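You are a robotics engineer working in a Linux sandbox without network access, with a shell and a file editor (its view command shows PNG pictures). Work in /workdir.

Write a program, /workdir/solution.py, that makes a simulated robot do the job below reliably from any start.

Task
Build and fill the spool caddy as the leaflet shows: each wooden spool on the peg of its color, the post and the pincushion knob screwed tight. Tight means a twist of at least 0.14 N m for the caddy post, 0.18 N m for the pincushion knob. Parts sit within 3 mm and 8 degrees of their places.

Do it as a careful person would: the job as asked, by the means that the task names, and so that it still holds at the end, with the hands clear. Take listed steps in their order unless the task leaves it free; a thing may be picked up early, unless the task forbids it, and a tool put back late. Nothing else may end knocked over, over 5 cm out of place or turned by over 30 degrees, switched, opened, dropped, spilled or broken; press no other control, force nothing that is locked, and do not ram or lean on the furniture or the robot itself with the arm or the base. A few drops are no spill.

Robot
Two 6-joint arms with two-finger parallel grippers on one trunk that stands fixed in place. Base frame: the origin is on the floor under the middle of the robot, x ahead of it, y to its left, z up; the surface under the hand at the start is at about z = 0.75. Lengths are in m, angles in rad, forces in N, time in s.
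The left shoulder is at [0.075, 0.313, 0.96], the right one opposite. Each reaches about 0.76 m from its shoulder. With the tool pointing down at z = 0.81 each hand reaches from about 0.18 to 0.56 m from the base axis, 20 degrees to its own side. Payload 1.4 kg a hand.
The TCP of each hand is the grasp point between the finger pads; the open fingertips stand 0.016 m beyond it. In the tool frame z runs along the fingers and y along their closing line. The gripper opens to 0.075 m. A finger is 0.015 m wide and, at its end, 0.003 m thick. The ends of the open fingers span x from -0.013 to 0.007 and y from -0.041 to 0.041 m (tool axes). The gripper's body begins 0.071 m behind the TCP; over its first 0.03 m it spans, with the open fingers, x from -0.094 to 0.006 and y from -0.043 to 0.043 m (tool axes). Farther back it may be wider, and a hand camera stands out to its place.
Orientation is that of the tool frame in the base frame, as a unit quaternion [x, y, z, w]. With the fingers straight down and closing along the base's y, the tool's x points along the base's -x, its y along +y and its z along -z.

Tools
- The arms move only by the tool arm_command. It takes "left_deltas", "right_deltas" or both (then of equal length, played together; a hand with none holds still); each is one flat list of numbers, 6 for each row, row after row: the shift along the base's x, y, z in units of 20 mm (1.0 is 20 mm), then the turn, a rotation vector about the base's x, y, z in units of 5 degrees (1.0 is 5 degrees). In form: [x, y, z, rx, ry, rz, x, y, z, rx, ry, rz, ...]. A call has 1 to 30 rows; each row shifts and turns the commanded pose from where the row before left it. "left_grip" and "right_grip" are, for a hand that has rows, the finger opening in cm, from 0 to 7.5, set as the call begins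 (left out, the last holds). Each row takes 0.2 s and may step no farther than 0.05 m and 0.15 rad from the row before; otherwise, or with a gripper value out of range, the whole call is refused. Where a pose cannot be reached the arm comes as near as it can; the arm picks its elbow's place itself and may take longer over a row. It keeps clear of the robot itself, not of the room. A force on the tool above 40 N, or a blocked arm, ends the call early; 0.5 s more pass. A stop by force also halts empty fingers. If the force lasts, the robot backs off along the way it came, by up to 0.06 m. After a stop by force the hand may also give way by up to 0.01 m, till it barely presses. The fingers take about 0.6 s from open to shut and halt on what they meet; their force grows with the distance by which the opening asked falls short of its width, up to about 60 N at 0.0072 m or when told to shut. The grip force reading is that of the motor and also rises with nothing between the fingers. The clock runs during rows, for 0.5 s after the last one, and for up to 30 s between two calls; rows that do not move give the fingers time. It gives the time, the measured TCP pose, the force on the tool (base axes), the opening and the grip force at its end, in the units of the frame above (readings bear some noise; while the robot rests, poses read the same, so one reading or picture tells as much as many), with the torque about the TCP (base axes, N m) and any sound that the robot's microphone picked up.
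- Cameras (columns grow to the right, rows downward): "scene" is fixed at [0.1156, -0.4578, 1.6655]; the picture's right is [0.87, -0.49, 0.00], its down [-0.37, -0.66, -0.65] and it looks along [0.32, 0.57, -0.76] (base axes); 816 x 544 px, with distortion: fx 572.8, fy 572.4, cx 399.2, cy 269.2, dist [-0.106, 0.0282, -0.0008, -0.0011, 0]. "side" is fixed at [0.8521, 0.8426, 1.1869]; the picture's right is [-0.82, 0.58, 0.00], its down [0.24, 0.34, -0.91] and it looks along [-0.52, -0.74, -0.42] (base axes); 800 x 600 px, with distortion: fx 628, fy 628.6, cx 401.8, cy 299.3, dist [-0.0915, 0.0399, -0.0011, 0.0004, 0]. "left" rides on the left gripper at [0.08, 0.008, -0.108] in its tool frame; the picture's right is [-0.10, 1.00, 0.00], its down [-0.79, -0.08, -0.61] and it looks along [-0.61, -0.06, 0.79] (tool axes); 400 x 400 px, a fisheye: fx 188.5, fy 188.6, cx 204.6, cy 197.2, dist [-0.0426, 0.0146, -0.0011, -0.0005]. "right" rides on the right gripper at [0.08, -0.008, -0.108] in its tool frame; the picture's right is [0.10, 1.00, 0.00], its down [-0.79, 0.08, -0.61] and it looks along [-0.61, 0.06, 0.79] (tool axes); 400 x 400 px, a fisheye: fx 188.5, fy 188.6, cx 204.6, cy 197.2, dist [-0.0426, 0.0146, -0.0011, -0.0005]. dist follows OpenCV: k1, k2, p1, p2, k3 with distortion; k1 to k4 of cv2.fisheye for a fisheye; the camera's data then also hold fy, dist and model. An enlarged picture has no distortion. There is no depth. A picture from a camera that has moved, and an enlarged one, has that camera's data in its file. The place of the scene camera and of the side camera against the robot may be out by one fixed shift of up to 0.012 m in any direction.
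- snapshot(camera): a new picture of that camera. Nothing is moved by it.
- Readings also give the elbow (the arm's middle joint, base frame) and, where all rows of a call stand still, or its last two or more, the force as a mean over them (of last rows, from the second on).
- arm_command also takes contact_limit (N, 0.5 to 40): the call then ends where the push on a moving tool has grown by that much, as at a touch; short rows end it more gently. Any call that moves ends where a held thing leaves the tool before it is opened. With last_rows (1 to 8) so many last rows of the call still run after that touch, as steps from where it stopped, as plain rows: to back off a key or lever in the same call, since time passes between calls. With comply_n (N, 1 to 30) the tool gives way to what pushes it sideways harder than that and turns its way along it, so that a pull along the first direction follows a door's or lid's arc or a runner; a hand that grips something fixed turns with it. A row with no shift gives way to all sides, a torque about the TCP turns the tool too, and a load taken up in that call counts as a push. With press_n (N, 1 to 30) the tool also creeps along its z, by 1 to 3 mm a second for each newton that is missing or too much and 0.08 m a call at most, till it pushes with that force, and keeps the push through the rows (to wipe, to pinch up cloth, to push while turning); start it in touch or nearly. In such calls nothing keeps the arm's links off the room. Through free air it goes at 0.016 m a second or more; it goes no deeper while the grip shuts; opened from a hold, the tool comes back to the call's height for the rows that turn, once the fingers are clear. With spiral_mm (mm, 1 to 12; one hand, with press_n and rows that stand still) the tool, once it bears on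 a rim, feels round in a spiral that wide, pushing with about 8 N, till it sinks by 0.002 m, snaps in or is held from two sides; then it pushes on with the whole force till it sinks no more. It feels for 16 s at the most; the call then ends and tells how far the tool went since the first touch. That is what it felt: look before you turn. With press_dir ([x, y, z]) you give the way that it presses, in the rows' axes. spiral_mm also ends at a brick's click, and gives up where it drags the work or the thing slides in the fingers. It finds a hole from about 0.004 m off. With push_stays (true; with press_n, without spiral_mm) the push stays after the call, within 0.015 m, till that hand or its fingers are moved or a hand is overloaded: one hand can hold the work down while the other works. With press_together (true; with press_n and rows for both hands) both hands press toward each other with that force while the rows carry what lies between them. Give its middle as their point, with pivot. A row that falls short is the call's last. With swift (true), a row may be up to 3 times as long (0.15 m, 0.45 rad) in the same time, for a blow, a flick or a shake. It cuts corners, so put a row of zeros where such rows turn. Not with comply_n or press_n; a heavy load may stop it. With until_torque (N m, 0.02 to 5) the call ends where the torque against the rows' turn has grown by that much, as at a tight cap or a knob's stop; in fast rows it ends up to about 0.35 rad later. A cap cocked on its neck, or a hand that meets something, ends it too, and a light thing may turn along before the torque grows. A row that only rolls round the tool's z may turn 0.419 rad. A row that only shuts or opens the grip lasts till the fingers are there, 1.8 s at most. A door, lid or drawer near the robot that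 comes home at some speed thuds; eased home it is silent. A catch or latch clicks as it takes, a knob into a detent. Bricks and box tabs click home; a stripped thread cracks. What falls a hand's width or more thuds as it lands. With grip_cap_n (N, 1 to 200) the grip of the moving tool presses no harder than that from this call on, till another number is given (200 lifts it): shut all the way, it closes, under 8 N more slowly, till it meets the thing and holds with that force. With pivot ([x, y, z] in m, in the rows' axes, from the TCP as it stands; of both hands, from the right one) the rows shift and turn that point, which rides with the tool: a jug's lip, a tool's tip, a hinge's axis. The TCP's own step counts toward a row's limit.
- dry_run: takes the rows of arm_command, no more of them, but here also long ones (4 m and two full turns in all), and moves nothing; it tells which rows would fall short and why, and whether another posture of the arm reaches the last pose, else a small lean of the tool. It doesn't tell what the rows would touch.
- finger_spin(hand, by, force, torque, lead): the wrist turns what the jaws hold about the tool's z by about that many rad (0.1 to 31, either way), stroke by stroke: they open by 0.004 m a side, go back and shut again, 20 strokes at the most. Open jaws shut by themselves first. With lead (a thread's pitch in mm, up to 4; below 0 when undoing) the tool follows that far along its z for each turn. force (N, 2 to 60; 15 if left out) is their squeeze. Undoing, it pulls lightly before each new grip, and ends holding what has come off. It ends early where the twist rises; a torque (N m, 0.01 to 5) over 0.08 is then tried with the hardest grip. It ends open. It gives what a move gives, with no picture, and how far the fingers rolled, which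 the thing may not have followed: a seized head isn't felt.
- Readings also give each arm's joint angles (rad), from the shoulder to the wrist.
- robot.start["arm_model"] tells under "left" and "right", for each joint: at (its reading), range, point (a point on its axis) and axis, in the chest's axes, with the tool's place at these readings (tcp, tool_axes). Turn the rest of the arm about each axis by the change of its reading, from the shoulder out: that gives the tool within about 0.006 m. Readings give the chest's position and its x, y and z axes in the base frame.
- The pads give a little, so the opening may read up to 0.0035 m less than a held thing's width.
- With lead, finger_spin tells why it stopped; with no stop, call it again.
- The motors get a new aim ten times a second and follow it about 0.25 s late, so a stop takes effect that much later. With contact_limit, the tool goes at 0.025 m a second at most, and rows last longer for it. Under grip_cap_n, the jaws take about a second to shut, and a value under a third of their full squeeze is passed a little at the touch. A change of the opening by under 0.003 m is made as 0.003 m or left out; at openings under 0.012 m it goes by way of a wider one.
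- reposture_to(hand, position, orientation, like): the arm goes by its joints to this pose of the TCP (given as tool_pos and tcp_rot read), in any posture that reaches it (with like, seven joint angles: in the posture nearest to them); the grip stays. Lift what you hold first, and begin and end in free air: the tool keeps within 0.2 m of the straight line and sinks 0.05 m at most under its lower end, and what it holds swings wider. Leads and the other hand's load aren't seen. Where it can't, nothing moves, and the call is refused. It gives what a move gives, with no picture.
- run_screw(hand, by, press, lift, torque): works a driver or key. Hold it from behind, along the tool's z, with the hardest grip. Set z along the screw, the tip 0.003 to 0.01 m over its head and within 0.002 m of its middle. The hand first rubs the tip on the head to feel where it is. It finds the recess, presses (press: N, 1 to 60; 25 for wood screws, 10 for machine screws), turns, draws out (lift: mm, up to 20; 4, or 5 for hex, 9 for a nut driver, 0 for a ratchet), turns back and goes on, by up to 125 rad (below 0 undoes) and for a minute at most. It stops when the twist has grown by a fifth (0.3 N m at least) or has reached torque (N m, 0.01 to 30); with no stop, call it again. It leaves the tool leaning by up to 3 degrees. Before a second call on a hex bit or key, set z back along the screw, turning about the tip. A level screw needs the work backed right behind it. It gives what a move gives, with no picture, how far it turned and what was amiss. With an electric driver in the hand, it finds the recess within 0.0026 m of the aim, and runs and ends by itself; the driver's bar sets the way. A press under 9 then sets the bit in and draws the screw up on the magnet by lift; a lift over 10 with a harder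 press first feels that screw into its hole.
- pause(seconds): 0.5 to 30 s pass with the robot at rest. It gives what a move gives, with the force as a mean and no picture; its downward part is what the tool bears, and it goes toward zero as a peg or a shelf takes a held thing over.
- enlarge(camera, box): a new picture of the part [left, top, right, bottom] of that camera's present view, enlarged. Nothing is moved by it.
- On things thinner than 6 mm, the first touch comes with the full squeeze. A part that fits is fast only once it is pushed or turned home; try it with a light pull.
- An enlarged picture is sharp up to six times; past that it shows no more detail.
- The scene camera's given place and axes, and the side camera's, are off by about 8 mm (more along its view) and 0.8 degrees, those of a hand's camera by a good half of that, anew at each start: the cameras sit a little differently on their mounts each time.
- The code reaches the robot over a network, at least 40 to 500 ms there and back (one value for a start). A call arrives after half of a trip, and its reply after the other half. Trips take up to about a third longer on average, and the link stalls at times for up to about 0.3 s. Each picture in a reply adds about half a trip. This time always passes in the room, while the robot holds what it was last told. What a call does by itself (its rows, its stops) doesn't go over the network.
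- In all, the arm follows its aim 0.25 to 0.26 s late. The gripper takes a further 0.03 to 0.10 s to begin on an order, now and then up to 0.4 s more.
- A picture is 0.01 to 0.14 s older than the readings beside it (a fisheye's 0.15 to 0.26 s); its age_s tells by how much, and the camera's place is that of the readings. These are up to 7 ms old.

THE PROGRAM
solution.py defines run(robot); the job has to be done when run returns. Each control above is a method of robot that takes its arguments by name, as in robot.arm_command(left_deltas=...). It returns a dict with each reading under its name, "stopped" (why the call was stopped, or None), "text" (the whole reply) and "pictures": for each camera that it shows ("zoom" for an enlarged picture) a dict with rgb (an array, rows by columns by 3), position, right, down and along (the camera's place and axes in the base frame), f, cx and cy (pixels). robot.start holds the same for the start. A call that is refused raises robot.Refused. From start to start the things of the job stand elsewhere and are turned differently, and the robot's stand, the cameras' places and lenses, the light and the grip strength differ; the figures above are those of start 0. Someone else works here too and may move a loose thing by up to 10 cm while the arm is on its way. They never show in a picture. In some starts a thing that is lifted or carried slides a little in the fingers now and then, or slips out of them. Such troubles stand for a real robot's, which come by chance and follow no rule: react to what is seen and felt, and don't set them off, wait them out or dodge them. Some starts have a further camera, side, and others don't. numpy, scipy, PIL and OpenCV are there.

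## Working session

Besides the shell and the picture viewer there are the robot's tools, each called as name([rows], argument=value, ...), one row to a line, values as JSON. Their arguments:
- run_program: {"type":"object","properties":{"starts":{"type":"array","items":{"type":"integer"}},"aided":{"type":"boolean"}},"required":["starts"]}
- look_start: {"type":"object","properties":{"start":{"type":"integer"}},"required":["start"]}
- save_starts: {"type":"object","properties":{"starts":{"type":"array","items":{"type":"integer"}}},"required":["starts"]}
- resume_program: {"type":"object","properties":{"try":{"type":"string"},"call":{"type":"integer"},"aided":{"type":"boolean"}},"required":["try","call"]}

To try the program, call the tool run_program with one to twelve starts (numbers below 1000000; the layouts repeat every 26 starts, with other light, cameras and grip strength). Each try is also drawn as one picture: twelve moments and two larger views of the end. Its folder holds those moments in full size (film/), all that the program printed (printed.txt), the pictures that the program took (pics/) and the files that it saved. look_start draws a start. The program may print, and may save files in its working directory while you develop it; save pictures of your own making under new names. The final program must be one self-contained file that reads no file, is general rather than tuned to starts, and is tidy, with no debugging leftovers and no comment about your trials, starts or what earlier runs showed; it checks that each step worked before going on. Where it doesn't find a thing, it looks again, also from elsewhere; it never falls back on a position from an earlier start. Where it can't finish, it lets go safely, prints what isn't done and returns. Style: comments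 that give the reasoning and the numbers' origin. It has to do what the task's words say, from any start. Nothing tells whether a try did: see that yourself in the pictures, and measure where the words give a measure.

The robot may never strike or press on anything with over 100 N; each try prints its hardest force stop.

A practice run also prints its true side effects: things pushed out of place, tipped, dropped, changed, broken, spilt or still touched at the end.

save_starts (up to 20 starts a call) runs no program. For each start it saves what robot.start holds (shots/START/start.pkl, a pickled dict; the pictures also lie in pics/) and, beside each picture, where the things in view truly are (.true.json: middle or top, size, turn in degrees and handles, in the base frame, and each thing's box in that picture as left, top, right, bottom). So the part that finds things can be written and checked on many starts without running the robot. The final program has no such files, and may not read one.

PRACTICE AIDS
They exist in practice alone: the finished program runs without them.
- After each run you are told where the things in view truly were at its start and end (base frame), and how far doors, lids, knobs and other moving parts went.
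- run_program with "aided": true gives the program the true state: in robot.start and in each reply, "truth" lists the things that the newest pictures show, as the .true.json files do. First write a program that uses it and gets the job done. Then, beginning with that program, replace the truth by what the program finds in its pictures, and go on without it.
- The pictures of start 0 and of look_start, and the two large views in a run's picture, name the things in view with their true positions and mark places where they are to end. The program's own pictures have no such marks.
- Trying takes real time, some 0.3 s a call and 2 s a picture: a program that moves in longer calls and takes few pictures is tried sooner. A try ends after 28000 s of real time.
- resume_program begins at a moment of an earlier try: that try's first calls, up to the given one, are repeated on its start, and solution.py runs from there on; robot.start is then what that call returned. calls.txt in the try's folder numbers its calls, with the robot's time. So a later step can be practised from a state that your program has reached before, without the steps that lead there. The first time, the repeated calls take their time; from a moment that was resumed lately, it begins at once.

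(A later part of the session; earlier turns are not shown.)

```bash
cd /workdir; cat src/60_planning.py
```

```text
# ---------------------------------------------------------------------------------------------
# Planning: many hand poses are tried in thought, and the least strained and cramped one is taken.
# Costs are in points: about 1 for a plain move, above 4 for an awkward one, inf for none.
# ---------------------------------------------------------------------------------------------

HOVER = 0.045       # the hand looks from this high above a grasp: the fingertips clear a spool's top
LET_GO = 0.009      # how much wider than a part the fingers open to leave it
HEADINGS = np.arange(0, 360, 10) * DEG

# How the hand may lean at a grip point, and the cost of each. The flatter it lies, the farther it reaches, but
# the less its pads pass a part's middle: 5 mm at 60 degrees. A shorter grip squirts the part out, so it aims deeper.
PITCHES = np.r_[np.arange(-45, 46, 5), np.arange(48, 71, 2)] * DEG
LEANS = shift(x=1.5 * MM * (PITCHES > 44 * DEG)) @ tool_facing(0, PITCHES) @ inverse(PAD)
LEAN_COSTS = 3 * np.maximum(PITCHES - 50 * DEG, 0)


@dataclass
class Grasp:
    arm: Arm
    tool: np.ndarray
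    held: np.ndarray        # the part's pose in the tool frame
    width: float
    opening: float
    cost: float

    @property
    def foot(self):
        """Where the held part's foot is now, going by the readings."""
        return (self.arm.tool @ self.held)[:3, 3]


@dataclass
class Step:
    """Carry a part to goal, which is a seat's pose or a free spot; or first turn the caddy clockwise by spin."""
    part: Thing
    grasp: Grasp
    goal: np.ndarray
    cost: float
    seat: Seat = None
    spin: float = 0.0


def ways_to_take(kind, T):
    """Families of grasps with level fingers: (tools, the part's poses once gripped, widths, costs, girth)."""
    shape, middle, tilt, leaning = kind.shape, kind.shape.middle(T), tilt_of(T), heading_of(T[:3, 2])
    heights, widths, costs = np.array(kind.grips).T * [[MM], [MM], [1]]
    girth, grips, leans = kind.girth * MM, np.arange(len(heights)), np.arange(len(LEANS))
    if tilt < 15 * DEG:
        grip, heading, lean = grid(grips, HEADINGS, leans)
        turned = shape.placed(middle, heading)
        yield (turned @ shift(z=heights[grip]) @ LEANS[lean], T if kind is TIER_KIND else turned,
               widths[grip], costs[grip] + LEAN_COSTS[lean], girth)
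        return
    flat = abs(tilt - np.pi / 2) < 12 * DEG
    grip, end, back, lean = grid(grips, [0, 1][:1 + kind.either_end], [0, np.pi], leans)
    lying = shape.placed(middle, leaning + np.pi * end, np.where(end, np.pi - tilt, tilt))
    points = (lying @ shift(z=heights[grip]))[:, :3, 3]
    # A part may be taken askew: it swings into line as the fingers close. One that leans on something may topple
    # then, and from 30 degrees on it may jam corner to corner.
    for skew in np.array([0, -15, 15, -30, 30, -45, 45]) * DEG:
        risk = (3 if flat else 6) * abs(skew) + 6 * max(abs(skew) - 15 * DEG, 0)
        yield (pose(position=points) @ turn(2, leaning + back + skew) @ LEANS[lean], about(points, turn(2, skew)) @ lying, widths[grip],
               costs[grip] + LEAN_COSTS[lean] + risk, girth / np.cos(skew) + min(shape.height, 0.03) * abs(np.tan(skew)))
    if flat and kind.either_end:
        # It may also be taken by its two ends.
        side, skew, lean = grid([-np.pi / 2, np.pi / 2], np.array([0, -15, 15]) * DEG, leans)
        yield (pose(position=middle + 0.002 * UP) @ turn(2, leaning + side + skew) @ LEANS[lean], about(middle, turn(2, skew)) @ T,
               shape.height + 0 * side, 0.5 + LEAN_COSTS[lean] + 3 * abs(skew), shape.height + 0.2 * girth)


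class Planner:
    def __init__(self, world, arms):
        self.world, self.arms = world, arms
        self.dice, self.whim = np.random.default_rng(0), 0.0        # after a failure, whim brings other grasps up
        self.barred = []        # tool poses at which a grasp has failed
        self.slack = 0.0        # the hand's balls are generous; where nothing else works they may overlap things by this much

    def solids(self, arm, *without):
        """The world's solids and the other hand, at home; the robot keeps its hands well apart."""
        other = next(other for other in self.arms if other is not arm)
        return self.world.solids(*without) + [(other.true(other.home) @ shift(-0.02, 0, -0.11), (0.13, 0.15))]

    def strain(self, arm, tools):
        """Cost of the postures. Near a joint's end or with a twisted wrist the arm is least exact."""
        costs = np.full(len(tools), np.inf)
        near = np.nonzero(arm.margin(arm.posture(tools)) > -0.15)[0]
        q = arm.solve(tools[near])
        margin = np.minimum(arm.margin(q), arm.margin(arm.solve(shift(z=HOVER) @ tools[near])))
        costs[near] = np.where(margin > 0.02, 1.5 * np.clip(1 - margin / 0.25, 0, 1) ** 2 + np.abs(q[:, 4:]) @ [0.4, 0.15], np.inf)
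        return costs

    def cramp(self, arm, tools, opening, solids, own=(), slack=0.0):
        """Cost of coming straight down to these poses: each solid nearer than 9 mm counts; own only bar the way."""
        rises = np.array([0, 0.012, 0.026, HOVER])
        poses = (shift(z=rises)[:, None] @ tools).reshape(-1, 4, 4)
        gap = clearances(arm, poses, hand_balls(opening), [*own, *solids], 9 * MM).reshape(len(rises), len(tools), -1).min(0)
        ground = np.array([len(half) == 3 and T[2, 2] > 0.99 for T, half in solids])
        costs = (1 - gap[:, len(own):] / (9 * MM)) ** 2 @ np.where(ground, 0.3, 2.5)
        gap[:, len(own):] += self.slack + slack
        return np.where(gap.min(1) > 0.5 * MM, costs, np.inf)

    def blindness(self, arm, tools, points, solids):
        """Cost of the camera's view of these points: how many stretches of the sight line are barred."""
        eyes = (tools @ arm.camera)[:, :3, 3]
        line = eyes[:, None] + np.linspace(0.2, 0.85, 8)[:, None] * (points - eyes)[:, None]
        return 1.5 * np.any([distances(line, solid).min(1) < 2 * MM for solid in solids], 0)

    def grasps(self, part, T):
        """For each arm and each way that the part can sit in its hand, the best grasp at T."""
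        best = {}
        for arm in self.arms:
            solids, own = self.solids(arm, part), solids_of(part.kind, T)
            # At the edge of its reach the hand may grip higher, which lets it lie flatter, and as a last resort
            # so short that the pads only just pass the part's middle. Both are shares of the part's girth.
            inward = (arm.mount - T[:3, 3]) * [1, 1, 0]
            makeshifts = list(product([0, 0.18], [0, 0.15]))[:4 if 0.67 < length(inward) < REACH else 1]
            for (tools, gripped, widths, liking, girth), (high, short) in product(ways_to_take(part.kind, T), makeshifts):
                tools = pose(position=part.kind.girth * MM * (high * UP + short * unit(inward))) @ tools
                helds = inverse(tools) @ gripped
                costs = self.strain(arm, tools) + liking + 8 * high + 20 * short + self.whim * self.dice.random(len(tools))
                for failed in self.barred:
                    costs += 2.0 * ((length((tools - failed)[:, :3, 3]) < 0.02) & (length((tools - failed)[:, :3, 2]) < 25 * DEG))
                able = np.nonzero(costs < np.inf)[0]
                if not len(able):
                    continue
                # The fingers flare toward the palm, where they could catch a neighbour as they shut.
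                shut = gaps(tools[able], finger_balls(widths.min()), [solid for solid in solids if len(solid[1]) == 2], MM).min(1)
                costs[able] += np.where(shut + self.slack > 0, 0, np.inf)
                costs[able] += 0.5 * self.blindness(arm, shift(z=HOVER) @ tools[able], part.kind.shape.middle(T), solids)
                # The hand comes down within 2 mm; less room than 7 mm a side is a last resort.
                for room, dislike in ((0.014, 0.0), (0.007, 1.5)):
                    opening = min(girth + room, WIDEST)
                    for i, cost in zip(able, costs[able] + dislike + self.cramp(arm, tools[able], opening, solids, own)):
                        key = arm, np.round(helds[i] * 300).astype(int).tobytes()
                        if cost < (best[key].cost if key in best else np.inf):
                            best[key] = Grasp(arm, tools[i], helds[i], widths[i], opening, cost)
        return list(best.values())

    def adjusted(self, part, grasp, before):
        """The grasp, planned for the part at before, moved along to where it now is; None if that will not do."""
        if part.T is None:
            return None
        arm, middle, axis = grasp.arm, part.kind.shape.middle(before), part.T[:3, 2]
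        axis = -axis if part.kind.either_end and axis @ before[:3, 2] < 0 else axis
        swing = (wrap(yaw_of(part.T) - yaw_of(before), np.pi / 2) if part.kind is TIER_KIND
                 else heading_of(axis) - heading_of(before[:3, 2]) if tilt_of(before) > 15 * DEG else 0.0)
        tools = (pose(position=part.middle) @ turn(2, swing) @ pose(position=-middle) @ grasp.tool)[None]
        cost = self.strain(arm, tools) + self.cramp(arm, tools, grasp.opening, self.solids(arm, part), solids_of(part.kind, part.T), MM)
        alike = length(part.middle - middle) < 0.012 and axis @ before[:3, 2] > np.cos(10 * DEG)
        return replace(grasp, tool=tools[0], cost=0.0) if alike and cost[0] < grasp.cost + 1.5 else None

    def carrying(self, part, grasps, goal, seat=None, yaws=HEADINGS, slack=0.0):
        """The best step that sets the part down at goal, turned about the vertical by one of yaws; or None."""
        yaws = np.arange(4) * np.pi / 2 if seat and part.kind is TIER_KIND else np.array(yaws)
        goals, best = about(part.kind.shape.middle(goal), turn(2, yaws)) @ goal, None
        for arm in self.arms:
            own = [grasp for grasp in grasps if grasp.arm is arm]
            if not own:
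                continue
            which, yaw = grid(np.arange(len(own)), np.arange(len(yaws)))
            tools = goals[yaw] @ inverse(np.array([grasp.held for grasp in own]))[which]
            costs = self.strain(arm, tools) + np.array([grasp.cost for grasp in own])[which] + self.whim * self.dice.random(len(tools))
            if seat:
                # At a pitch near 40 degrees the camera has the best view of part and peg; past 52 it sees the host edge on.
                pitch = np.arctan2(-tools[:, 2, 0], -tools[:, 2, 2])
                costs += 1.2 * np.abs(pitch - 40 * DEG) + 8 * np.maximum(pitch - 52 * DEG, 0)
                # A nearly straight arm cannot be jogged finely toward or away from its shoulder.
                costs += 6 * np.clip(1 - (arm.solve(tools)[:, 2] - JOINT_LOW[2]) / 0.4, 0, 1) ** 2
            solids, order = self.solids(arm, part), np.argsort(costs)
            for batch in np.array_split(order, len(order) // 100 + 1):
                batch = batch[costs[batch] < (best.cost if best else np.inf)]
                if not len(batch):
                    break
                opening = max(own[k].width for k in which[batch]) + LET_GO
                totals = costs[batch] + self.cramp(arm, tools[batch], opening, solids, slack=slack)
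                if seat:
                    lift = (seat.peg + 0.004) * UP
                    totals += self.blindness(arm, pose(position=lift) @ tools[batch], goal[:3, 3] + lift, solids)
                if totals.min() < (best.cost if best else np.inf):
                    i = batch[totals.argmin()]
                    best = Step(part, own[which[i]], goals[yaw[i]], totals.min(), seat)
        return best

    def seating(self, part, grasps, limit):
        """The step that seats the part for less than limit, if need be after a turn of the caddy; or None."""
        world = self.world
        base, seats = world.base.T, world.free_seats(part)
        turnable = world.post.tight and length(seats[0].T[:2, 3]) > 0 and grasps
        for spin in np.arange(0, 360 if turnable else 1, 45) * DEG:
            world.follow(world.base, base @ turn(2, -spin))
            steps = [self.carrying(part, grasps, seat.pose, seat) for seat in seats]
            world.follow(world.base, base)
            step = min(filter(None, steps), key=lambda step: step.cost, default=None)
            if step and step.cost < limit:
                step.spin = spin
                return step
        return None

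    def spots(self, part, heading=0.0, tilt=0.0):
        """Poses at which a part turned like this can rest on flat, free ground, nearest to the base first."""
        world, shape = self.world, part.kind.shape
        points = np.stack(grid(np.arange(0.24, 0.7, 0.04), np.arange(-0.48, 0.6, 0.04), [TABLE]), -1)
        points = points[np.argsort(length(points - world.base.T[:3, 3]))]
        body = carry(shape.placed(np.zeros(3), heading, tilt), shape.rims)
        outlines = points[:, None] + body * [1, 1, 0] + 0.008 * unit(body * [1, 1, 0])
        ground = world.ground(outlines)
        room = np.min([distances(outlines + 0.024 * UP, solid).min(1) for solid in world.solids(part) if len(solid[1]) == 2], 0)
        # The leaflet stands about 0.45 m from the front edge of a table of 1.2 by 0.75 m, square to it and in its middle.
        back, aside, _ = np.moveaxis(carry(inverse(world.leaflet), outlines), -1, 0)
        free = (back > -0.46) & (np.abs(aside) < 0.48) & ((back < -0.02) | (np.abs(aside) > 0.24))
        fit = free.all(1) & (np.ptp(ground, axis=1) == 0) & (room > 0.022)
        points[:, 2] = ground[:, 0] - body[:, 2].min()
        return shape.placed(points[fit], heading, tilt)

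    def staging(self, part, grasps, goals, onward, yaws=HEADINGS):
        """The best step to one of the first few resting poses that will do, counting the cost that onward finds from there."""
        steps = filter(None, (self.carrying(part, grasps, goal, yaws=yaws) for goal in goals))
        rated = (replace(step, cost=step.cost + onward(step.goal)) for step in islice(steps, 30))
        return min(islice((step for step in rated if step.cost < np.inf), 5), key=lambda step: step.cost, default=None)

    def seating_cost(self, part, T, limit):
        step = self.seating(part, self.grasps(part, T), limit)
        return step.cost + step.spin if step else np.inf

    def fetching(self, part, grasps, limit):
        """For a part that lies beyond a grasp that stands it up: the step that lays it down better."""
        def onward(T):
            middle = part.kind.shape.middle(T)
            raising = self.carrying(part, self.grasps(part, T), shift(*middle[:2], self.world.ground(middle)))
            return min(self.seating_cost(part, T, limit), raising.cost + 3 if raising else np.inf)

        goals = np.concatenate([self.spots(part, heading, np.pi / 2) for heading in HEADINGS[::3]])
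        # Close to an arm the hand can lean back as well as forward. Chance mixes places and headings.
        away = np.min([length((goals[:, :3, 3] - arm.mount)[:, :2]) for arm in self.arms], 0)
        return self.staging(part, grasps, goals[np.argsort(away + 0.2 * self.dice.random(len(goals)))], onward, [0.0])

    def next_step(self, part, limit):
        """The next step toward the part's seat: straight there, or by way of a spot where it is taken anew."""
        grasps = self.grasps(part, part.T)
        for limit in (limit, 2 * limit, np.inf) if grasps else ():
            good = [grasp for grasp in grasps if grasp.cost < limit]
            step = (self.seating(part, good, limit)
                    or self.staging(part, good, self.spots(part), lambda T: self.seating_cost(part, T, limit))
                    or tilt_of(part.T) > 15 * DEG and self.fetching(part, good, limit))
            if step:
                return step
        return None

    def aside(self, part, grasps, clear_of):
        """The step that just sets the part down on a free spot away from clear_of, standing if it can; or None."""
        for tilt in 0.0, np.pi / 2:
            goals = self.spots(part, tilt=tilt)
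            step = self.staging(part, grasps, goals[length(goals[:, :3, 3] - clear_of) > 0.15], lambda T: 0.0)
            if step:
                return step
        return None

    def clearing(self, part):
        """The step that takes away a loose part which keeps the hand from this one; or None."""
        others = [(other, other.T) for other in self.world.loose(part.middle, 0.22) if other is not part]
        culprit = None
        for other, _ in others[:4]:
            other.T = None
            if self.next_step(part, 8):
                culprit = other
                break
        for other, T in others:
            other.T = T
        return culprit and self.aside(culprit, self.grasps(culprit, culprit.T), part.middle)

    def stands(self, arm, count):
        """Joint settings, as unlike as can be, from which the hand's camera sees the base; the nearest first."""
        middle = self.world.base.T[:3, 3] + 0.02 * UP
        heading, pitch, distance, high, wide = self.dice.uniform(
            [-100 * DEG, -30 * DEG, 0.26, 0.1, -0.3], [100 * DEG, 45 * DEG, 0.48, 0.5, 0.3], (4000, 5)).T
        cameras = tool_facing(heading_of(middle - arm.mount) + heading, pitch) @ arm.camera
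        sight = (cameras[:, :3, :3] @ unit(np.c_[wide, -high, np.ones_like(wide)])[..., None])[..., 0]
        q = arm.solve(pose(cameras[:, :3, :3], middle - distance[:, None] * sight) @ inverse(arm.camera))
        q = q[(arm.margin(q) > 0.05) & (np.abs(q[:, 4:]) < [0.9, 1.5]).all(1)]
        # An arm that is not yet calibrated may be 3 cm off, and parts that are not yet found may stand 12 cm tall.
        tools, solids = arm.true(q), self.solids(arm, self.world.base) + [(shift(z=TABLE), (2.0, 2.0, 0.085))]
        q = q[(clearances(arm, tools, hand_balls(WIDEST), solids, 0.06).min(1) == 0.06) & (self.blindness(arm, tools, middle, solids[:-1]) == 0)]
        if len(q) < count:
            raise Trouble(f'the {arm.name} hand has no room to look round')
        chosen = [q[np.abs(q - q.mean(0)).sum(1).argmin()]]
        while len(chosen) < count:
            chosen.append(q[length((q[:, None] - chosen) * [2, 1.5, 1.5, 1, 1, 0.5]).min(1).argmax()])
        ordered = [arm.goal]
        while chosen:
            ordered.append(chosen.pop(int(np.abs(chosen - ordered[-1]).max(1).argmin())))
        return ordered[1:]

    def turning(self, part):
        """The best grasp for turning a seated part clockwise, and how far one stroke from it can go."""
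        kind, best = part.kind, (np.inf, None, 0.0)
        for arm in self.arms:
            for (height, width, cost), pitch in product(np.array(kind.grips) * [MM, MM, 1], np.arange(30, 56, 5) * DEG):
                tools = pose(position=part.T[:3, 3] + height * UP) @ tool_facing(HEADINGS, pitch) @ inverse(PAD)
                costs = self.strain(arm, tools) + cost
                able, opening = costs < np.inf, kind.girth * MM + 0.018
                if able.any():
                    costs[able] += self.cramp(arm, tools[able], opening, self.solids(arm, part), solids_of(kind, part.T))
                for count in range(3, 12):
                    strokes = np.array([np.roll(costs, k) for k in range(count + 1)])
                    # Long strokes save time; the thickest grip passes on the most torque.
                    totals = strokes.max(0) + 22 / count - 300 * width
                    i = totals.argmin()
                    if totals[i] < best[0]:
                        best = totals[i], Grasp(arm, tools[i], inverse(tools[i]) @ part.T, width, opening, totals[i]), count * 10 * DEG
        if best[1] is None:
            raise Trouble(f'no hand can turn the {kind.name}')
        return best[1:]

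    def route(self, arm, T, load=None, floor=None):
        """Goals that take the hand, and its load (part, pose in the hand), up, across and down to T."""
        balls = np.r_[hand_balls(arm.opening), finger_balls(arm.grip)]
        solids = self.solids(arm, *load[:1]) if load else self.solids(arm)
        if load:
            balls = np.r_[balls, balls_of(load[0].kind, load[1])]
        if floor:
            solids.append((shift(z=floor - 0.5), (2.0, 2.0, 0.5)))
        ends, best = np.array([arm.true(arm.goal), T]), (np.inf, None)
        for hump, rise, pull in product([0, 0.2, 0.4], [0, 0.03, 0.06, 0.1, 0.15, 0.22], [0, 0.06, 0.15]):
            detour = 4 * (rise + pull) + 3 * hump
            if detour > best[0]:
                continue
            # Both ends are raised above the lower one's level, and drawn in toward the shoulder.
            lifts = np.maximum(ends[:, 2, 3].min() + rise - ends[:, 2, 3], 0)
            tops = pose(position=lifts[:, None] * UP - pull * unit((ends[:, :3, 3] - arm.mount) * [1, 1, 0])) @ ends
            up, down = arm.line(tops[0], 0.12), arm.line(T, 0.12, tops[1])
            # In between, the shoulder may lift by hump (rad), which asks nothing of a wrist that is at its end.
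            across = arm.sweep(arm.solve(tops[1]), up[-1])
            across[:, 1] -= hump * np.sin(np.linspace(0, np.pi, len(across) + 1)[1:])
            goals = np.r_[up, across, down]
            if arm.margin(goals).min() < min(arm.margin(arm.goal), 0) - 0.03:
                continue
            # The arm trails and cuts corners by up to 15 mm. Only at the very ends is it as exact as planned.
            poses = arm.true(np.linspace(np.r_[[arm.goal], goals[:-1]], goals, 3, axis=1)[:, 1:].reshape(-1, 6))
            wanted = np.minimum(0.6 * length(between(poses[:, None], ends) * np.repeat([1, 0.1], 3)).min(1) - 2 * MM, 0.025)
            short = np.maximum(wanted[:, None] - clearances(arm, poses, balls, solids, 0.025), 0).max(0)
            cost = ((short / 0.012) ** 2).sum() + detour
            if cost < best[0]:
                best = cost, goals, short.max()
        if best[1] is None or best[2] > 0.025:
            raise Trouble(f'the {arm.name} hand has no clear way')
        return best[1]
```

```bash
cd /workdir; cat src/30_vision.py src/35_finding.py
```

```text
# ---------------------------------------------------------------------------------------------
# Measuring in pictures: a shape's edges are projected and pulled onto the edges in the picture.
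# ---------------------------------------------------------------------------------------------

# Colours as log(red / green) and log(green / blue), which light and shade hardly change. Each finish
# lies near a line from its glossy or pale look to its full one: (one end, other end, scatter).
TINTS = {'white': ((-0.02, 0.0), (0.1, 0.14), 0.05), 'board': ((0.13, 0.17), (0.2, 0.31), 0.04),
         'beech': ((0.2, 0.33), (0.32, 0.53), 0.06), 'walnut': ((0.2, 0.1), (0.43, 0.36), 0.05),
         'red': ((0.85, 0.02), (1.15, 0.04), 0.12), 'cushion': ((0.55, 0.01), (1.0, -0.03), 0.08),
         'pink': ((0.42, -0.13), (0.53, 0.0), 0.07), 'orange': ((0.55, 0.54), (0.68, 0.85), 0.1),
         'yellow': ((0.18, 0.95), (0.27, 1.4), 0.13), 'brass': ((0.2, 0.62), (0.33, 0.95), 0.09),
         'green': ((-0.65, 0.52), (-0.45, 0.45), 0.13), 'blue': ((-0.4, -0.6), (-0.2, -0.4), 0.12),
         'purple': ((0.32, -0.58), (0.37, -0.4), 0.11)}


class View:
    """An enlarged (undistorted) picture and the pose T of the camera that took it."""

    def __init__(self, picture, T):
        self.rgb, self.f, self.T = picture['rgb'], picture['f'], T
        self.centre = np.array([picture['cx'], picture['cy']])
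        self.size = np.array(self.rgb.shape[1::-1])
        self.smooth = cv2.GaussianBlur(self.rgb.astype(np.float32), (0, 0), 0.7)
        self.covered = np.zeros(self.rgb.shape[:2], np.float32)     # 1 where something is in the way
        self.maps = {}

    @cached_property
    def tint(self):
        return -np.diff(np.log(self.smooth + 12), axis=2)       # the 12 keeps grain in the dark from counting

    def likeness(self, finish):
        """For each pixel, from 0 to 1, how well its colour fits this finish."""
        if finish not in self.maps:
            pale, full, scatter = (np.float32(value) for value in TINTS[finish])
            along = np.clip((self.tint - pale) @ (full - pale) / ((full - pale) @ (full - pale)), 0, 1)
            self.maps[finish] = np.exp(-0.5 * (length(self.tint - pale - along[..., None] * (full - pale)) / scatter) ** 2)
        return self.maps[finish]

    def blurred(self, sigma):
        if sigma not in self.maps:
            self.maps[sigma] = cv2.GaussianBlur(self.smooth, (0, 0), sigma)
        return self.maps[sigma]

    @property
    def eye(self):
        return self.T[:3, 3]

    def project(self, points):
        local = (points - self.eye) @ self.T[:3, :3]
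        return self.f * local[..., :2] / np.maximum(local[..., 2:], 0.01) + self.centre

    def scale(self, point):
        """Pixels to the metre at this point."""
        return self.f / max((point - self.eye) @ self.T[:3, 2], 0.01)

    def rays(self, pixels):
        return np.concatenate([(pixels - self.centre) / self.f, np.ones_like(pixels[..., :1])], -1) @ self.T[:3, :3].T

    def on_level(self, pixels, z):
        rays = self.rays(pixels)
        return self.eye + rays * (z - self.eye[2]) / np.minimum(rays[..., 2:], -1e-3)

    def shows(self, pixels):
        inside = ((pixels > 3) & (pixels < self.size - 4)).all(-1)
        return inside & (sample(self.covered, pixels) < 0.5)

    def cover(self, points, margin=2):
        """Marks the convex hull of these points as out of sight."""
        hull = cv2.convexHull(np.clip(self.project(points), -5000, 5000).astype(np.int32))
        cv2.fillConvexPoly(self.covered, hull, 1.0)
        cv2.polylines(self.covered, [hull], True, 1.0, 2 * margin + 1)


def sample(image, pixels):
    """Bilinear samples of a picture at any array of (column, row)."""
    flat = pixels.reshape(-1, 2).astype(np.float32)
    rows = np.zeros((len(flat) // 1024 + 1, 1024, 2), np.float32)     # remap takes no long rows
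    rows.reshape(-1, 2)[:len(flat)] = flat
    values = cv2.remap(image, rows, None, cv2.INTER_LINEAR, borderMode=cv2.BORDER_REPLICATE)
    return values.reshape((-1,) + image.shape[2:])[:len(flat)].reshape(pixels.shape[:-1] + image.shape[2:])


def in_front(eye, points, others):
    """Which points are hidden from eye by one of the (shape, pose) in others."""
    hidden = np.zeros(len(points), bool)
    reach = length(points - eye)
    rays = (points - eye) / reach[:, None]
    for shape, T in others:
        near = ~hidden & (length(np.cross(rays, shape.middle(T) - eye)) < shape.span)
        if near.any():
            hidden[near] = shape.cast((eye - T[:3, 3]) @ T[:3, :3], rays[near] @ T[:3, :3])[0] < reach[near] - 0.6 * MM
    return hidden


def visible_edges(view, shape, T, others=(), spacing=6):
    """Edge points about spacing pixels apart: places, pixels, normals in the picture, weights."""
    eye = (view.eye - T[:3, 3]) @ T[:3, :3]
    points, tangents, weights = shape.edges(eye, spacing * length(eye) / view.f)
    points, tangents = carry(T, points), tangents @ T[:3, :3].T
    pixels = view.project(points)
    along = unit(view.project(points + 1e-4 * tangents) - pixels)
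    seen = view.shows(pixels)
    seen[seen] = ~in_front(view.eye, points[seen], others)
    return points[seen], pixels[seen], (along[:, ::-1] * [-1, 1])[seen], weights[seen]


def edge_offsets(view, pixels, normals, reach):
    """How far along each normal the nearest clear edge lies (pixels), and how clear it is (0 to 1)."""
    steps = np.arange(-reach - 1, reach + 1.01, 0.5)
    across = pixels[:, None] + steps[:, None] * normals[:, None]
    along = (normals[:, ::-1] * [-1, 1])[:, None]
    profile = sum(sample(view.smooth, across + k * along) for k in (-1.5, 0, 1.5)) / 3
    slope = length(profile[:, 2:] - profile[:, :-2])
    before, peak, after, steps = slope[:, :-2], slope[:, 1:-1], slope[:, 2:], steps[2:-2]
    appeal = ((peak >= after) & (peak > before)) * np.minimum(peak, 25) * np.exp(-0.5 * (steps / (0.6 * reach)) ** 2)
    best = np.arange(len(pixels)), appeal.argmax(1)
    before, peak, after = before[best], peak[best], after[best]
    fine = 0.25 * np.clip((before - after) / np.minimum(before - 2 * peak + after, -1e-6), -1, 1)
    # Grain makes slopes of up to 3 grey levels a pixel; from 15 on an edge is beyond doubt.
    return steps[best[1]] + fine, np.clip((peak - 3) / 12, 0, 1) * (appeal[best] > 0)


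def doubt(position, angle):
    """The information matrix of a pose known to about so many m and rad (one figure or three each)."""
    return np.diag(np.r_[np.broadcast_to(position, 3), np.broadcast_to(angle, 3)] ** -2.0)


class Fit:
    """The pose T of one rigid thing that best explains its edges in one or more views.

    sights is a list of (view, shape); prior is what is known about the guess beforehand.
    support is the share of the edges in sight that were found, and seen is their number.
    weakest is that share among the edges that run in the worst direction.
    """

    def __init__(self, sights, guess, prior, others=(), reaches=(10, 6, 4, 2.5, 2)):
        self.T, self.information, self.support, self.weakest, self.seen = guess, prior, 0.0, 0.0, 0.0
        for reach in reaches:
            rows = [self.measure(view, shape, others, reach) for view, shape in sights]
            change, offsets, weights, clear, normals = (np.concatenate(column) for column in zip(*rows))
            self.seen = weights.sum()
            if self.seen < 3:
                return
            back, step = between(self.T, guess), np.zeros(6)
            for k in range(6):
                # Wrong edges lose their say as the tolerance shrinks. Neighbouring points err
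                # together, so each counts as if it were good to one pixel only.
                tolerance = max(0.35, 0.15 * reach, 0.5 * reach * 0.6 ** k)
                say = weights * clear / (1 + ((offsets - change @ step) / tolerance) ** 2)
                self.information = change.T @ (change * say[:, None]) + prior
                step = np.linalg.solve(self.information, change.T @ (say * offsets) + prior @ back)
            self.T = nudged(self.T, step)
        found = weights * clear * (np.abs(offsets - change @ step) < 0.8)
        running = np.cos(heading_of(normals)[:, None] - np.arange(0, 180, 15) * DEG) ** 2
        self.support, self.weakest = found.sum() / self.seen, (found @ running / (weights @ running + 1e-9)).min()

    def measure(self, view, shape, others, reach):
        points, pixels, normals, weights = visible_edges(view, shape, self.T, others)
        offsets, clear = edge_offsets(view, pixels, normals, reach)
        local = (points - view.eye) @ view.T[:3, :3]
        by_shift = np.c_[normals, -(normals * local[:, :2]).sum(1) / local[:, 2]] * view.f / local[:, 2:] @ view.T[:3, :3].T
        return np.c_[by_shift, np.cross(points - self.T[:3, 3], by_shift)], offsets, weights, clear, normals


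def colour_spots(view, shape, T, others=()):
    """Pixels spread over what shows of a shape, listed by the finish that should be seen there."""
    outline = view.project(carry(T, shape.rims))
    pixels = np.stack(grid(*np.linspace(outline.min(0), outline.max(0), 18)[1:-1].T), -1)
    rays = view.rays(pixels)
    depth, face = shape.cast((view.eye - T[:3, 3]) @ T[:3, :3], rays @ T[:3, :3])
    seen = (face >= 0) & view.shows(pixels)
    seen[seen] = ~in_front(view.eye, view.eye + rays[seen] * depth[seen, None], others)
    finish = np.where(seen, shape.finish[face], '')
    return {name: pixels[finish == name] for name in TINTS if name in finish}


def slide(view, shape, T, radius, others=(), stride=None):
    """T moved across the line of sight by up to radius (m), to where edges and colours agree best.

    Also gives that agreement, from 0 to 1. stride is the search's step in pixels.
    """
    scale = view.scale(T[:3, 3])
    stride = stride or max(1.5, round(radius * scale / 7) / 2)
    _, pixels, normals, weights = visible_edges(view, shape, T, others, spacing=max(6, 2 * stride))
    if not len(pixels):
        return T, 0.0
    count = int(radius * scale / stride) + 1
    moves = np.stack(grid(*[stride * np.arange(-count, count + 1)] * 2), -1)
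    moves = moves[length(moves) <= stride * count][:, None]
    blurred = view.blurred(0.8 * stride)
    rise = length(sample(blurred, pixels + moves + stride * normals) - sample(blurred, pixels + moves - stride * normals))
    agreement = np.sqrt(np.minimum(rise / 60, 1)) @ weights / weights.sum()
    spots = colour_spots(view, shape, T, others) if isinstance(shape, Shape) else None
    if spots:
        likeness = np.hstack([sample(view.likeness(finish), at + moves) for finish, at in spots.items()])
        agreement = 0.65 * agreement + 0.35 * likeness.mean(1)
    best = moves[agreement.argmax(), 0]
    return pose(T[:3, :3], T[:3, 3] + view.T[:3, :2] @ best / scale), agreement.max()


# ---------------------------------------------------------------------------------------------
# Finding things in pictures without knowing where they are.
# ---------------------------------------------------------------------------------------------

SURE = 0.2      # a fit that has this much more support than its kind needs is beyond doubt
HAND_SHADE = 0.35       # the share of a part's edges that the hand's shadow can blot out
LEVEL = doubt((0.01, 0.01, 0.002), (0.005, 0.005, 0.05))      # what is known of a thing that stands on the table


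def level_map(view, image, centre, count, cell, z):
    """A picture laid flat on the level z, count cells each way from centre: places, values, in sight."""
    steps = np.arange(-count, count + 1) * cell
    places = np.stack(np.meshgrid(centre[0] + steps, centre[1] + steps, [z], indexing='ij'), -1)[:, :, 0]
    pixels = view.project(places)
    shown = view.shows(pixels)
    return places, sample(image, pixels) * shown, shown


def ring_of_colours(view, near, radius, z):
    """The base's rough pose within radius of near, by the ring of colours on the level z, or None."""
    cell, rim = 4 * MM, 17      # the ring's radius is 17 cells
    count, discs = int(radius / cell), {}
    for colour in PEG_COLOURS[:-1]:
        places, patch, _ = level_map(view, view.likeness(colour), near, count + rim, cell, z)
        # A disc is a round patch with none of its colour around it.
        discs[colour] = cv2.GaussianBlur(patch, (0, 0), 2.0) - cv2.GaussianBlur(patch, (0, 0), 6.0)
    most, T = 0.5, None
    for yaw in np.arange(0, 360, 6) * DEG:
        votes = 0
        for colour, disc in discs.items():
            i, j = rim + np.round(turn(2, yaw)[:2, :2] @ PEGS[colour] * MM / cell).astype(int)
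            votes = votes + np.minimum(disc[i:i + 2 * count + 1, j:j + 2 * count + 1], 0.3)
        i, j = np.unravel_index(votes.argmax(), votes.shape)
        if votes[i, j] > most:
            most, T = votes[i, j], shift(*places[i + rim, j + rim, :2], TABLE) @ turn(2, yaw)
    return T


def find_base(view, near, radius):
    """The fit of the empty base within radius of near, or None. The camera's pose may be degrees off."""
    T = ring_of_colours(view, near, radius, TABLE + 0.02)
    if T is None:
        return None
    # The middles of the discs bring the tilt near enough for the edges to take over.
    seen = []
    for colour in PEG_COLOURS[:-1]:
        peg = np.r_[PEGS[colour] * MM, 0.02]
        places, patch, _ = level_map(view, view.likeness(colour), carry(T, peg[None])[0], 12, 2 * MM, TABLE + 0.02)
        if (patch > 0.2).sum() > 100:       # half a disc
            seen.append((peg, view.project(places[patch > 0.2].mean(0))))
    if len(seen) >= 3:
        pegs, middles = map(np.array, zip(*seen))
        scatter = 1.5 * MM * view.scale(T[:3, 3])

        def misfit(step):
            return np.r_[(view.project(carry(nudged(T, step), pegs)) - middles).ravel() / scatter, step / np.repeat([0.02, 0.07], 3)]
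        T = nudged(T, least_squares(misfit, np.zeros(6), loss='soft_l1', x_scale=0.01).x)
    fit = Fit([(view, BASE)], T, doubt(0.02, 0.1), reaches=(10, 8, 6, 4, 3, 2, 2))
    return fit if fit.support > 0.4 else None


def find_leaflet(views, base):
    """The pose of the leaflet's foot. It stands behind the base and is paler than what is around it."""
    yaw, behind, aside = grid(heading_of(base[:3, 3]) + np.arange(-90, 91, 3) * DEG, np.arange(0.08, 0.22, 0.01), np.arange(-0.12, 0.121, 0.01))
    poses = shift(*base[:3, 3]) @ turn(2, yaw) @ shift(behind, aside)
    points, tangents, _ = LEAFLET.edges(None, 0.03)
    outward = np.cross(SHEET[:3, 2], tangents)
    paler, facing = 0, []
    for view in views:
        # Its back is no paler than the table, and edge on it shows nothing.
        facing.append(unit(carry(inverse(poses @ SHEET), view.eye[None])[:, 0])[:, 2] > 0.25)
        inside, outside = (view.project(carry(poses, points + side * 0.01 * outward)) for side in (-1, 1))
        pale = view.blurred(1.0).min(2)
        rise = np.clip(sample(pale, inside) - sample(pale, outside), -30, 30) * view.shows(inside) * view.shows(outside)
        paler = paler + rise.mean(1) * facing[-1]
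    fits = []
    while len(fits) < 25 and paler.max() > 0:
        guess = poses[paler.argmax()]
        sights = [(view, LEAFLET) for view, front in zip(views, facing) if front[paler.argmax()]]
        fits.append(Fit(sights, guess, LEVEL, reaches=(8, 6, 4, 3, 2)))
        paler[length(carry(poses, points) - carry(guess, points)).mean(1) < 0.03] = 0
    fit = max(fits, key=lambda fit: fit.support ** 2 * fit.seen, default=None)
    return on_table(fit.T) if fit and fit.support > 0.55 else None


def find_boards(views, base):
    """The boards around the base, as (pose, half side): squares of their wood's colour."""
    cell, count = 4 * MM, 140
    maps = [level_map(view, view.likeness('board'), base[:3, 3], count, cell, TABLE + BOARD_HEIGHT) for view in views]
    places, wood = maps[0][0], np.float32(sum(m[1] for m in maps) / np.maximum(sum(m[2] for m in maps), 1))
    halves, yaws = grid(BOARD_HALVES, np.arange(0, 90, 3) * DEG)
    offsets = np.stack(np.mgrid[-40:41, -40:41], -1) * cell
    squares = [np.abs(offsets @ turn(2, yaw)[:2, :2]).max(2) / half for half, yaw in zip(halves, yaws)]
    fill = np.array([cv2.filter2D(wood, -1, (s < 1) / (s < 1).sum() - (abs(s - 1.1) < 0.1) / (abs(s - 1.1) < 0.1).sum()) for s in squares])
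    fill[:, (places[..., 0] < 0.25) | (np.abs(places[..., 1]) > 0.62)] = 0      # beyond the table, wood is furniture
    boards = []
    while fill.max() > 0.2:
        k, i, j = np.unravel_index(fill.argmax(), fill.shape)
        guess = shift(*places[i, j, :2], TABLE) @ turn(2, yaws[k])
        fits = [(Fit([(view, Outline(SQUARE * half + BOARD_HEIGHT * UP)) for view in views], guess, LEVEL, reaches=(8, 5, 3, 2)), half)
                for half in BOARD_HALVES]
        fit, half = max(fits, key=lambda trial: trial[0].support)
        boards.append((on_table(fit.T), half))
        fill[:, length(places - places[i, j]) < 1.8 * half] = 0
    return boards


def peaks(places, heights, lowest, apart, count):
    """Up to count summits of a map, the highest first, as (height, place)."""
    found = []
    while len(found) < count and heights.max() > lowest:
        found.append((heights.max(), places.reshape(-1, 3)[heights.argmax()]))
        heights = heights * (length(places - found[-1][1]) > apart)
    return found


def white_labels(view, centre, radius):
    """Sightings of the white spool standing. Its side is as grey as the table, but its top is a pale ring round a dark bore."""
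    cell = 1.5 * MM
    places, pale, shown = level_map(view, np.log(view.smooth.min(2) + 12), centre, int(radius / cell), cell, centre[2] + 0.045)
    pale, around = cv2.GaussianBlur(pale, (0, 0), 0.8), np.arange(8) * np.pi / 4
    label, outside = (np.sort([np.roll(pale, (round(r * np.cos(a)), round(r * np.sin(a))), (0, 1)) for a in around], 0)
                      for r in (8.5 * MM / cell, 16.5 * MM / cell))
    rings = (label[1] - np.maximum(pale, outside[5])) * cv2.erode(np.float32(shown), np.ones((15, 15)))
    return [(1 + clearness, place - 0.02 * UP) for clearness, place in peaks(places, rings, 0.1, 0.03, 2)]


def sightings(view, kind, centre, radius):
    """Where within radius of centre a part of this kind may be: patches of its colour, as (clearness, place)."""
    likeness, found, surround = view.likeness(kind.colour), [], 0.7
    if kind.colour == 'white':
        # The table is of the same tint, but darker.
        pale = view.rgb.min(2)
        around = cv2.medianBlur(pale, 2 * min(int(0.04 * view.scale(centre)), 60) + 1)
        likeness = likeness * np.float32(np.clip((pale / (around + 1.0) - 1.08) / 0.12, 0, 1))
        found, surround = white_labels(view, centre, radius), 1.0
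    cell = 1.5 * MM
    places, likeness, _ = level_map(view, likeness, centre, int(radius / cell), cell, centre[2] + 0.018)
    size = 0.6 * kind.shape.radius / cell
    patches = cv2.GaussianBlur(likeness, (0, 0), size) - surround * cv2.GaussianBlur(likeness, (0, 0), 2.5 * size)
    return found + peaks(places, patches, 0.05, 2 * kind.shape.span, 3)


def coloured(view, shape, T, finishes, others=()):
    """Whether these finishes show where the shape at T should have them."""
    spots = colour_spots(view, shape, T, others)
    likeness = np.hstack([[]] + [sample(view.likeness(finish), spots[finish]) for finish in finishes if finish in spots])
    return len(likeness) > 5 and likeness.mean() > 0.3


def rimmed(view, shape, T, others):
    """Whether the white spool's rims are yellower than its thread. Paper and table have its tint, but no such rims."""
    spots = colour_spots(view, shape, T, others)
    yellowness = [np.median(sample(view.tint, spots[finish])[:, 1]) for finish in ('beech', 'white') if finish in spots]
    return len(yellowness) == 2 and yellowness[0] > yellowness[1] + 0.06


def refit(view, kind, T, radius, others=(), shade=0.0):
    """The fit of a part that is known to within radius, or None. shade is the share of its edges that may be too dark."""
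    T, _ = slide(view, kind.shape, T, radius, others)
    fit = Fit([(view, kind.shape)], T, doubt(0.006, 0.1), others)
    # Seen side on, all rims of a spool's end fall on one line, and any straight edge would pass for them.
    edged = fit.seen > 15 and fit.support > (1 - shade) * kind.support and (shade or fit.weakest > 0.5 * kind.support)
    if edged and coloured(view, kind.shape, fit.T, [kind.colour], others):
        return fit if shade or kind.colour != 'white' or rimmed(view, kind.shape, fit.T, others) else None
    return None


def best_fit(*fits):
    return max(filter(None, fits), key=lambda fit: fit.support, default=None)


def recognise(view, kind, near, radius, others=()):
    """The fit of a part that stands, lies or leans with its middle within radius of near, or None."""
    shape = kind.shape

    def tried(middle, heading, tilt, radius):
        T, agreement = slide(view, shape, shape.placed(middle, heading, tilt), radius, others, stride=4)
        return agreement, shape.middle(T), heading, tilt

    def best(trials):
        return max(trials, key=lambda trial: trial[0])

    # Headings are so fine that a part's ends are at most 4 mm from where they are tried.
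    step = min(8 * MM / shape.span, 30 * DEG)
    headings = np.arange(0, np.pi / 2, step) if kind is TIER_KIND else [0.0]
    fit = refit(view, kind, shape.placed(*best(tried(near, heading, 0, radius) for heading in headings)[1:]), 2 * MM, others)
    if fit and fit.support > kind.support + SURE or kind is TIER_KIND:
        return fit
    fits = [fit]
    for tilt in (30, 60, 90) if kind.either_end else (90,) if kind is POST_KIND else (45, 85, 125):
        # Opposite leanings look much alike, so both halves of the compass are followed up.
        for half in (0, np.pi):
            trial = best(tried(near, half + heading, tilt * DEG, radius) for heading in np.arange(0, np.pi, step))
            for size in step * np.array([0.5, 0.4, 0.2]):
                trial = best(tried(trial[1], trial[2] + i * size, trial[3] + j * size, 3 * MM) for i, j in zip(*grid((0, -1, 1), (0, -1, 1))))
            fits.append(refit(view, kind, shape.placed(*trial[1:]), 2 * MM, others))
    return best_fit(*fits)


def refit_held(view, kind, T, tool, others=()):
    """The fit of a held part, or None. It may have slid in the fingers, or swung about the line between them."""
    fits = [refit(view, kind, T, 5 * MM, others, HAND_SHADE)]
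    if not fits[0] or fits[0].support < kind.support + 0.15:
        swung = tool @ PAD @ turn(1, np.arange(-90, 91, 7.5) * DEG) @ inverse(tool @ PAD) @ T
        T, _ = max((slide(view, kind.shape, T, 0.012, others, stride=3) for T in swung), key=lambda trial: trial[1])
        fits.append(refit(view, kind, T, 2 * MM, others, HAND_SHADE))
    return best_fit(*fits)


def register(view, shape, T, radius, others=()):
    """Corrects the view's pose so that it shows the shape at T. Gives that correction, or None if it is not there."""
    before = view.T
    view.T = T @ inverse(slide(view, shape, T, radius, others)[0]) @ view.T
    fit = Fit([(view, shape)], T, doubt(0.005, (0.012, 0.012, 0.03)), others)
    view.T = T @ inverse(fit.T) @ view.T
    return view.T @ inverse(before) if fit.support > 0.35 and fit.seen > 50 else None
```

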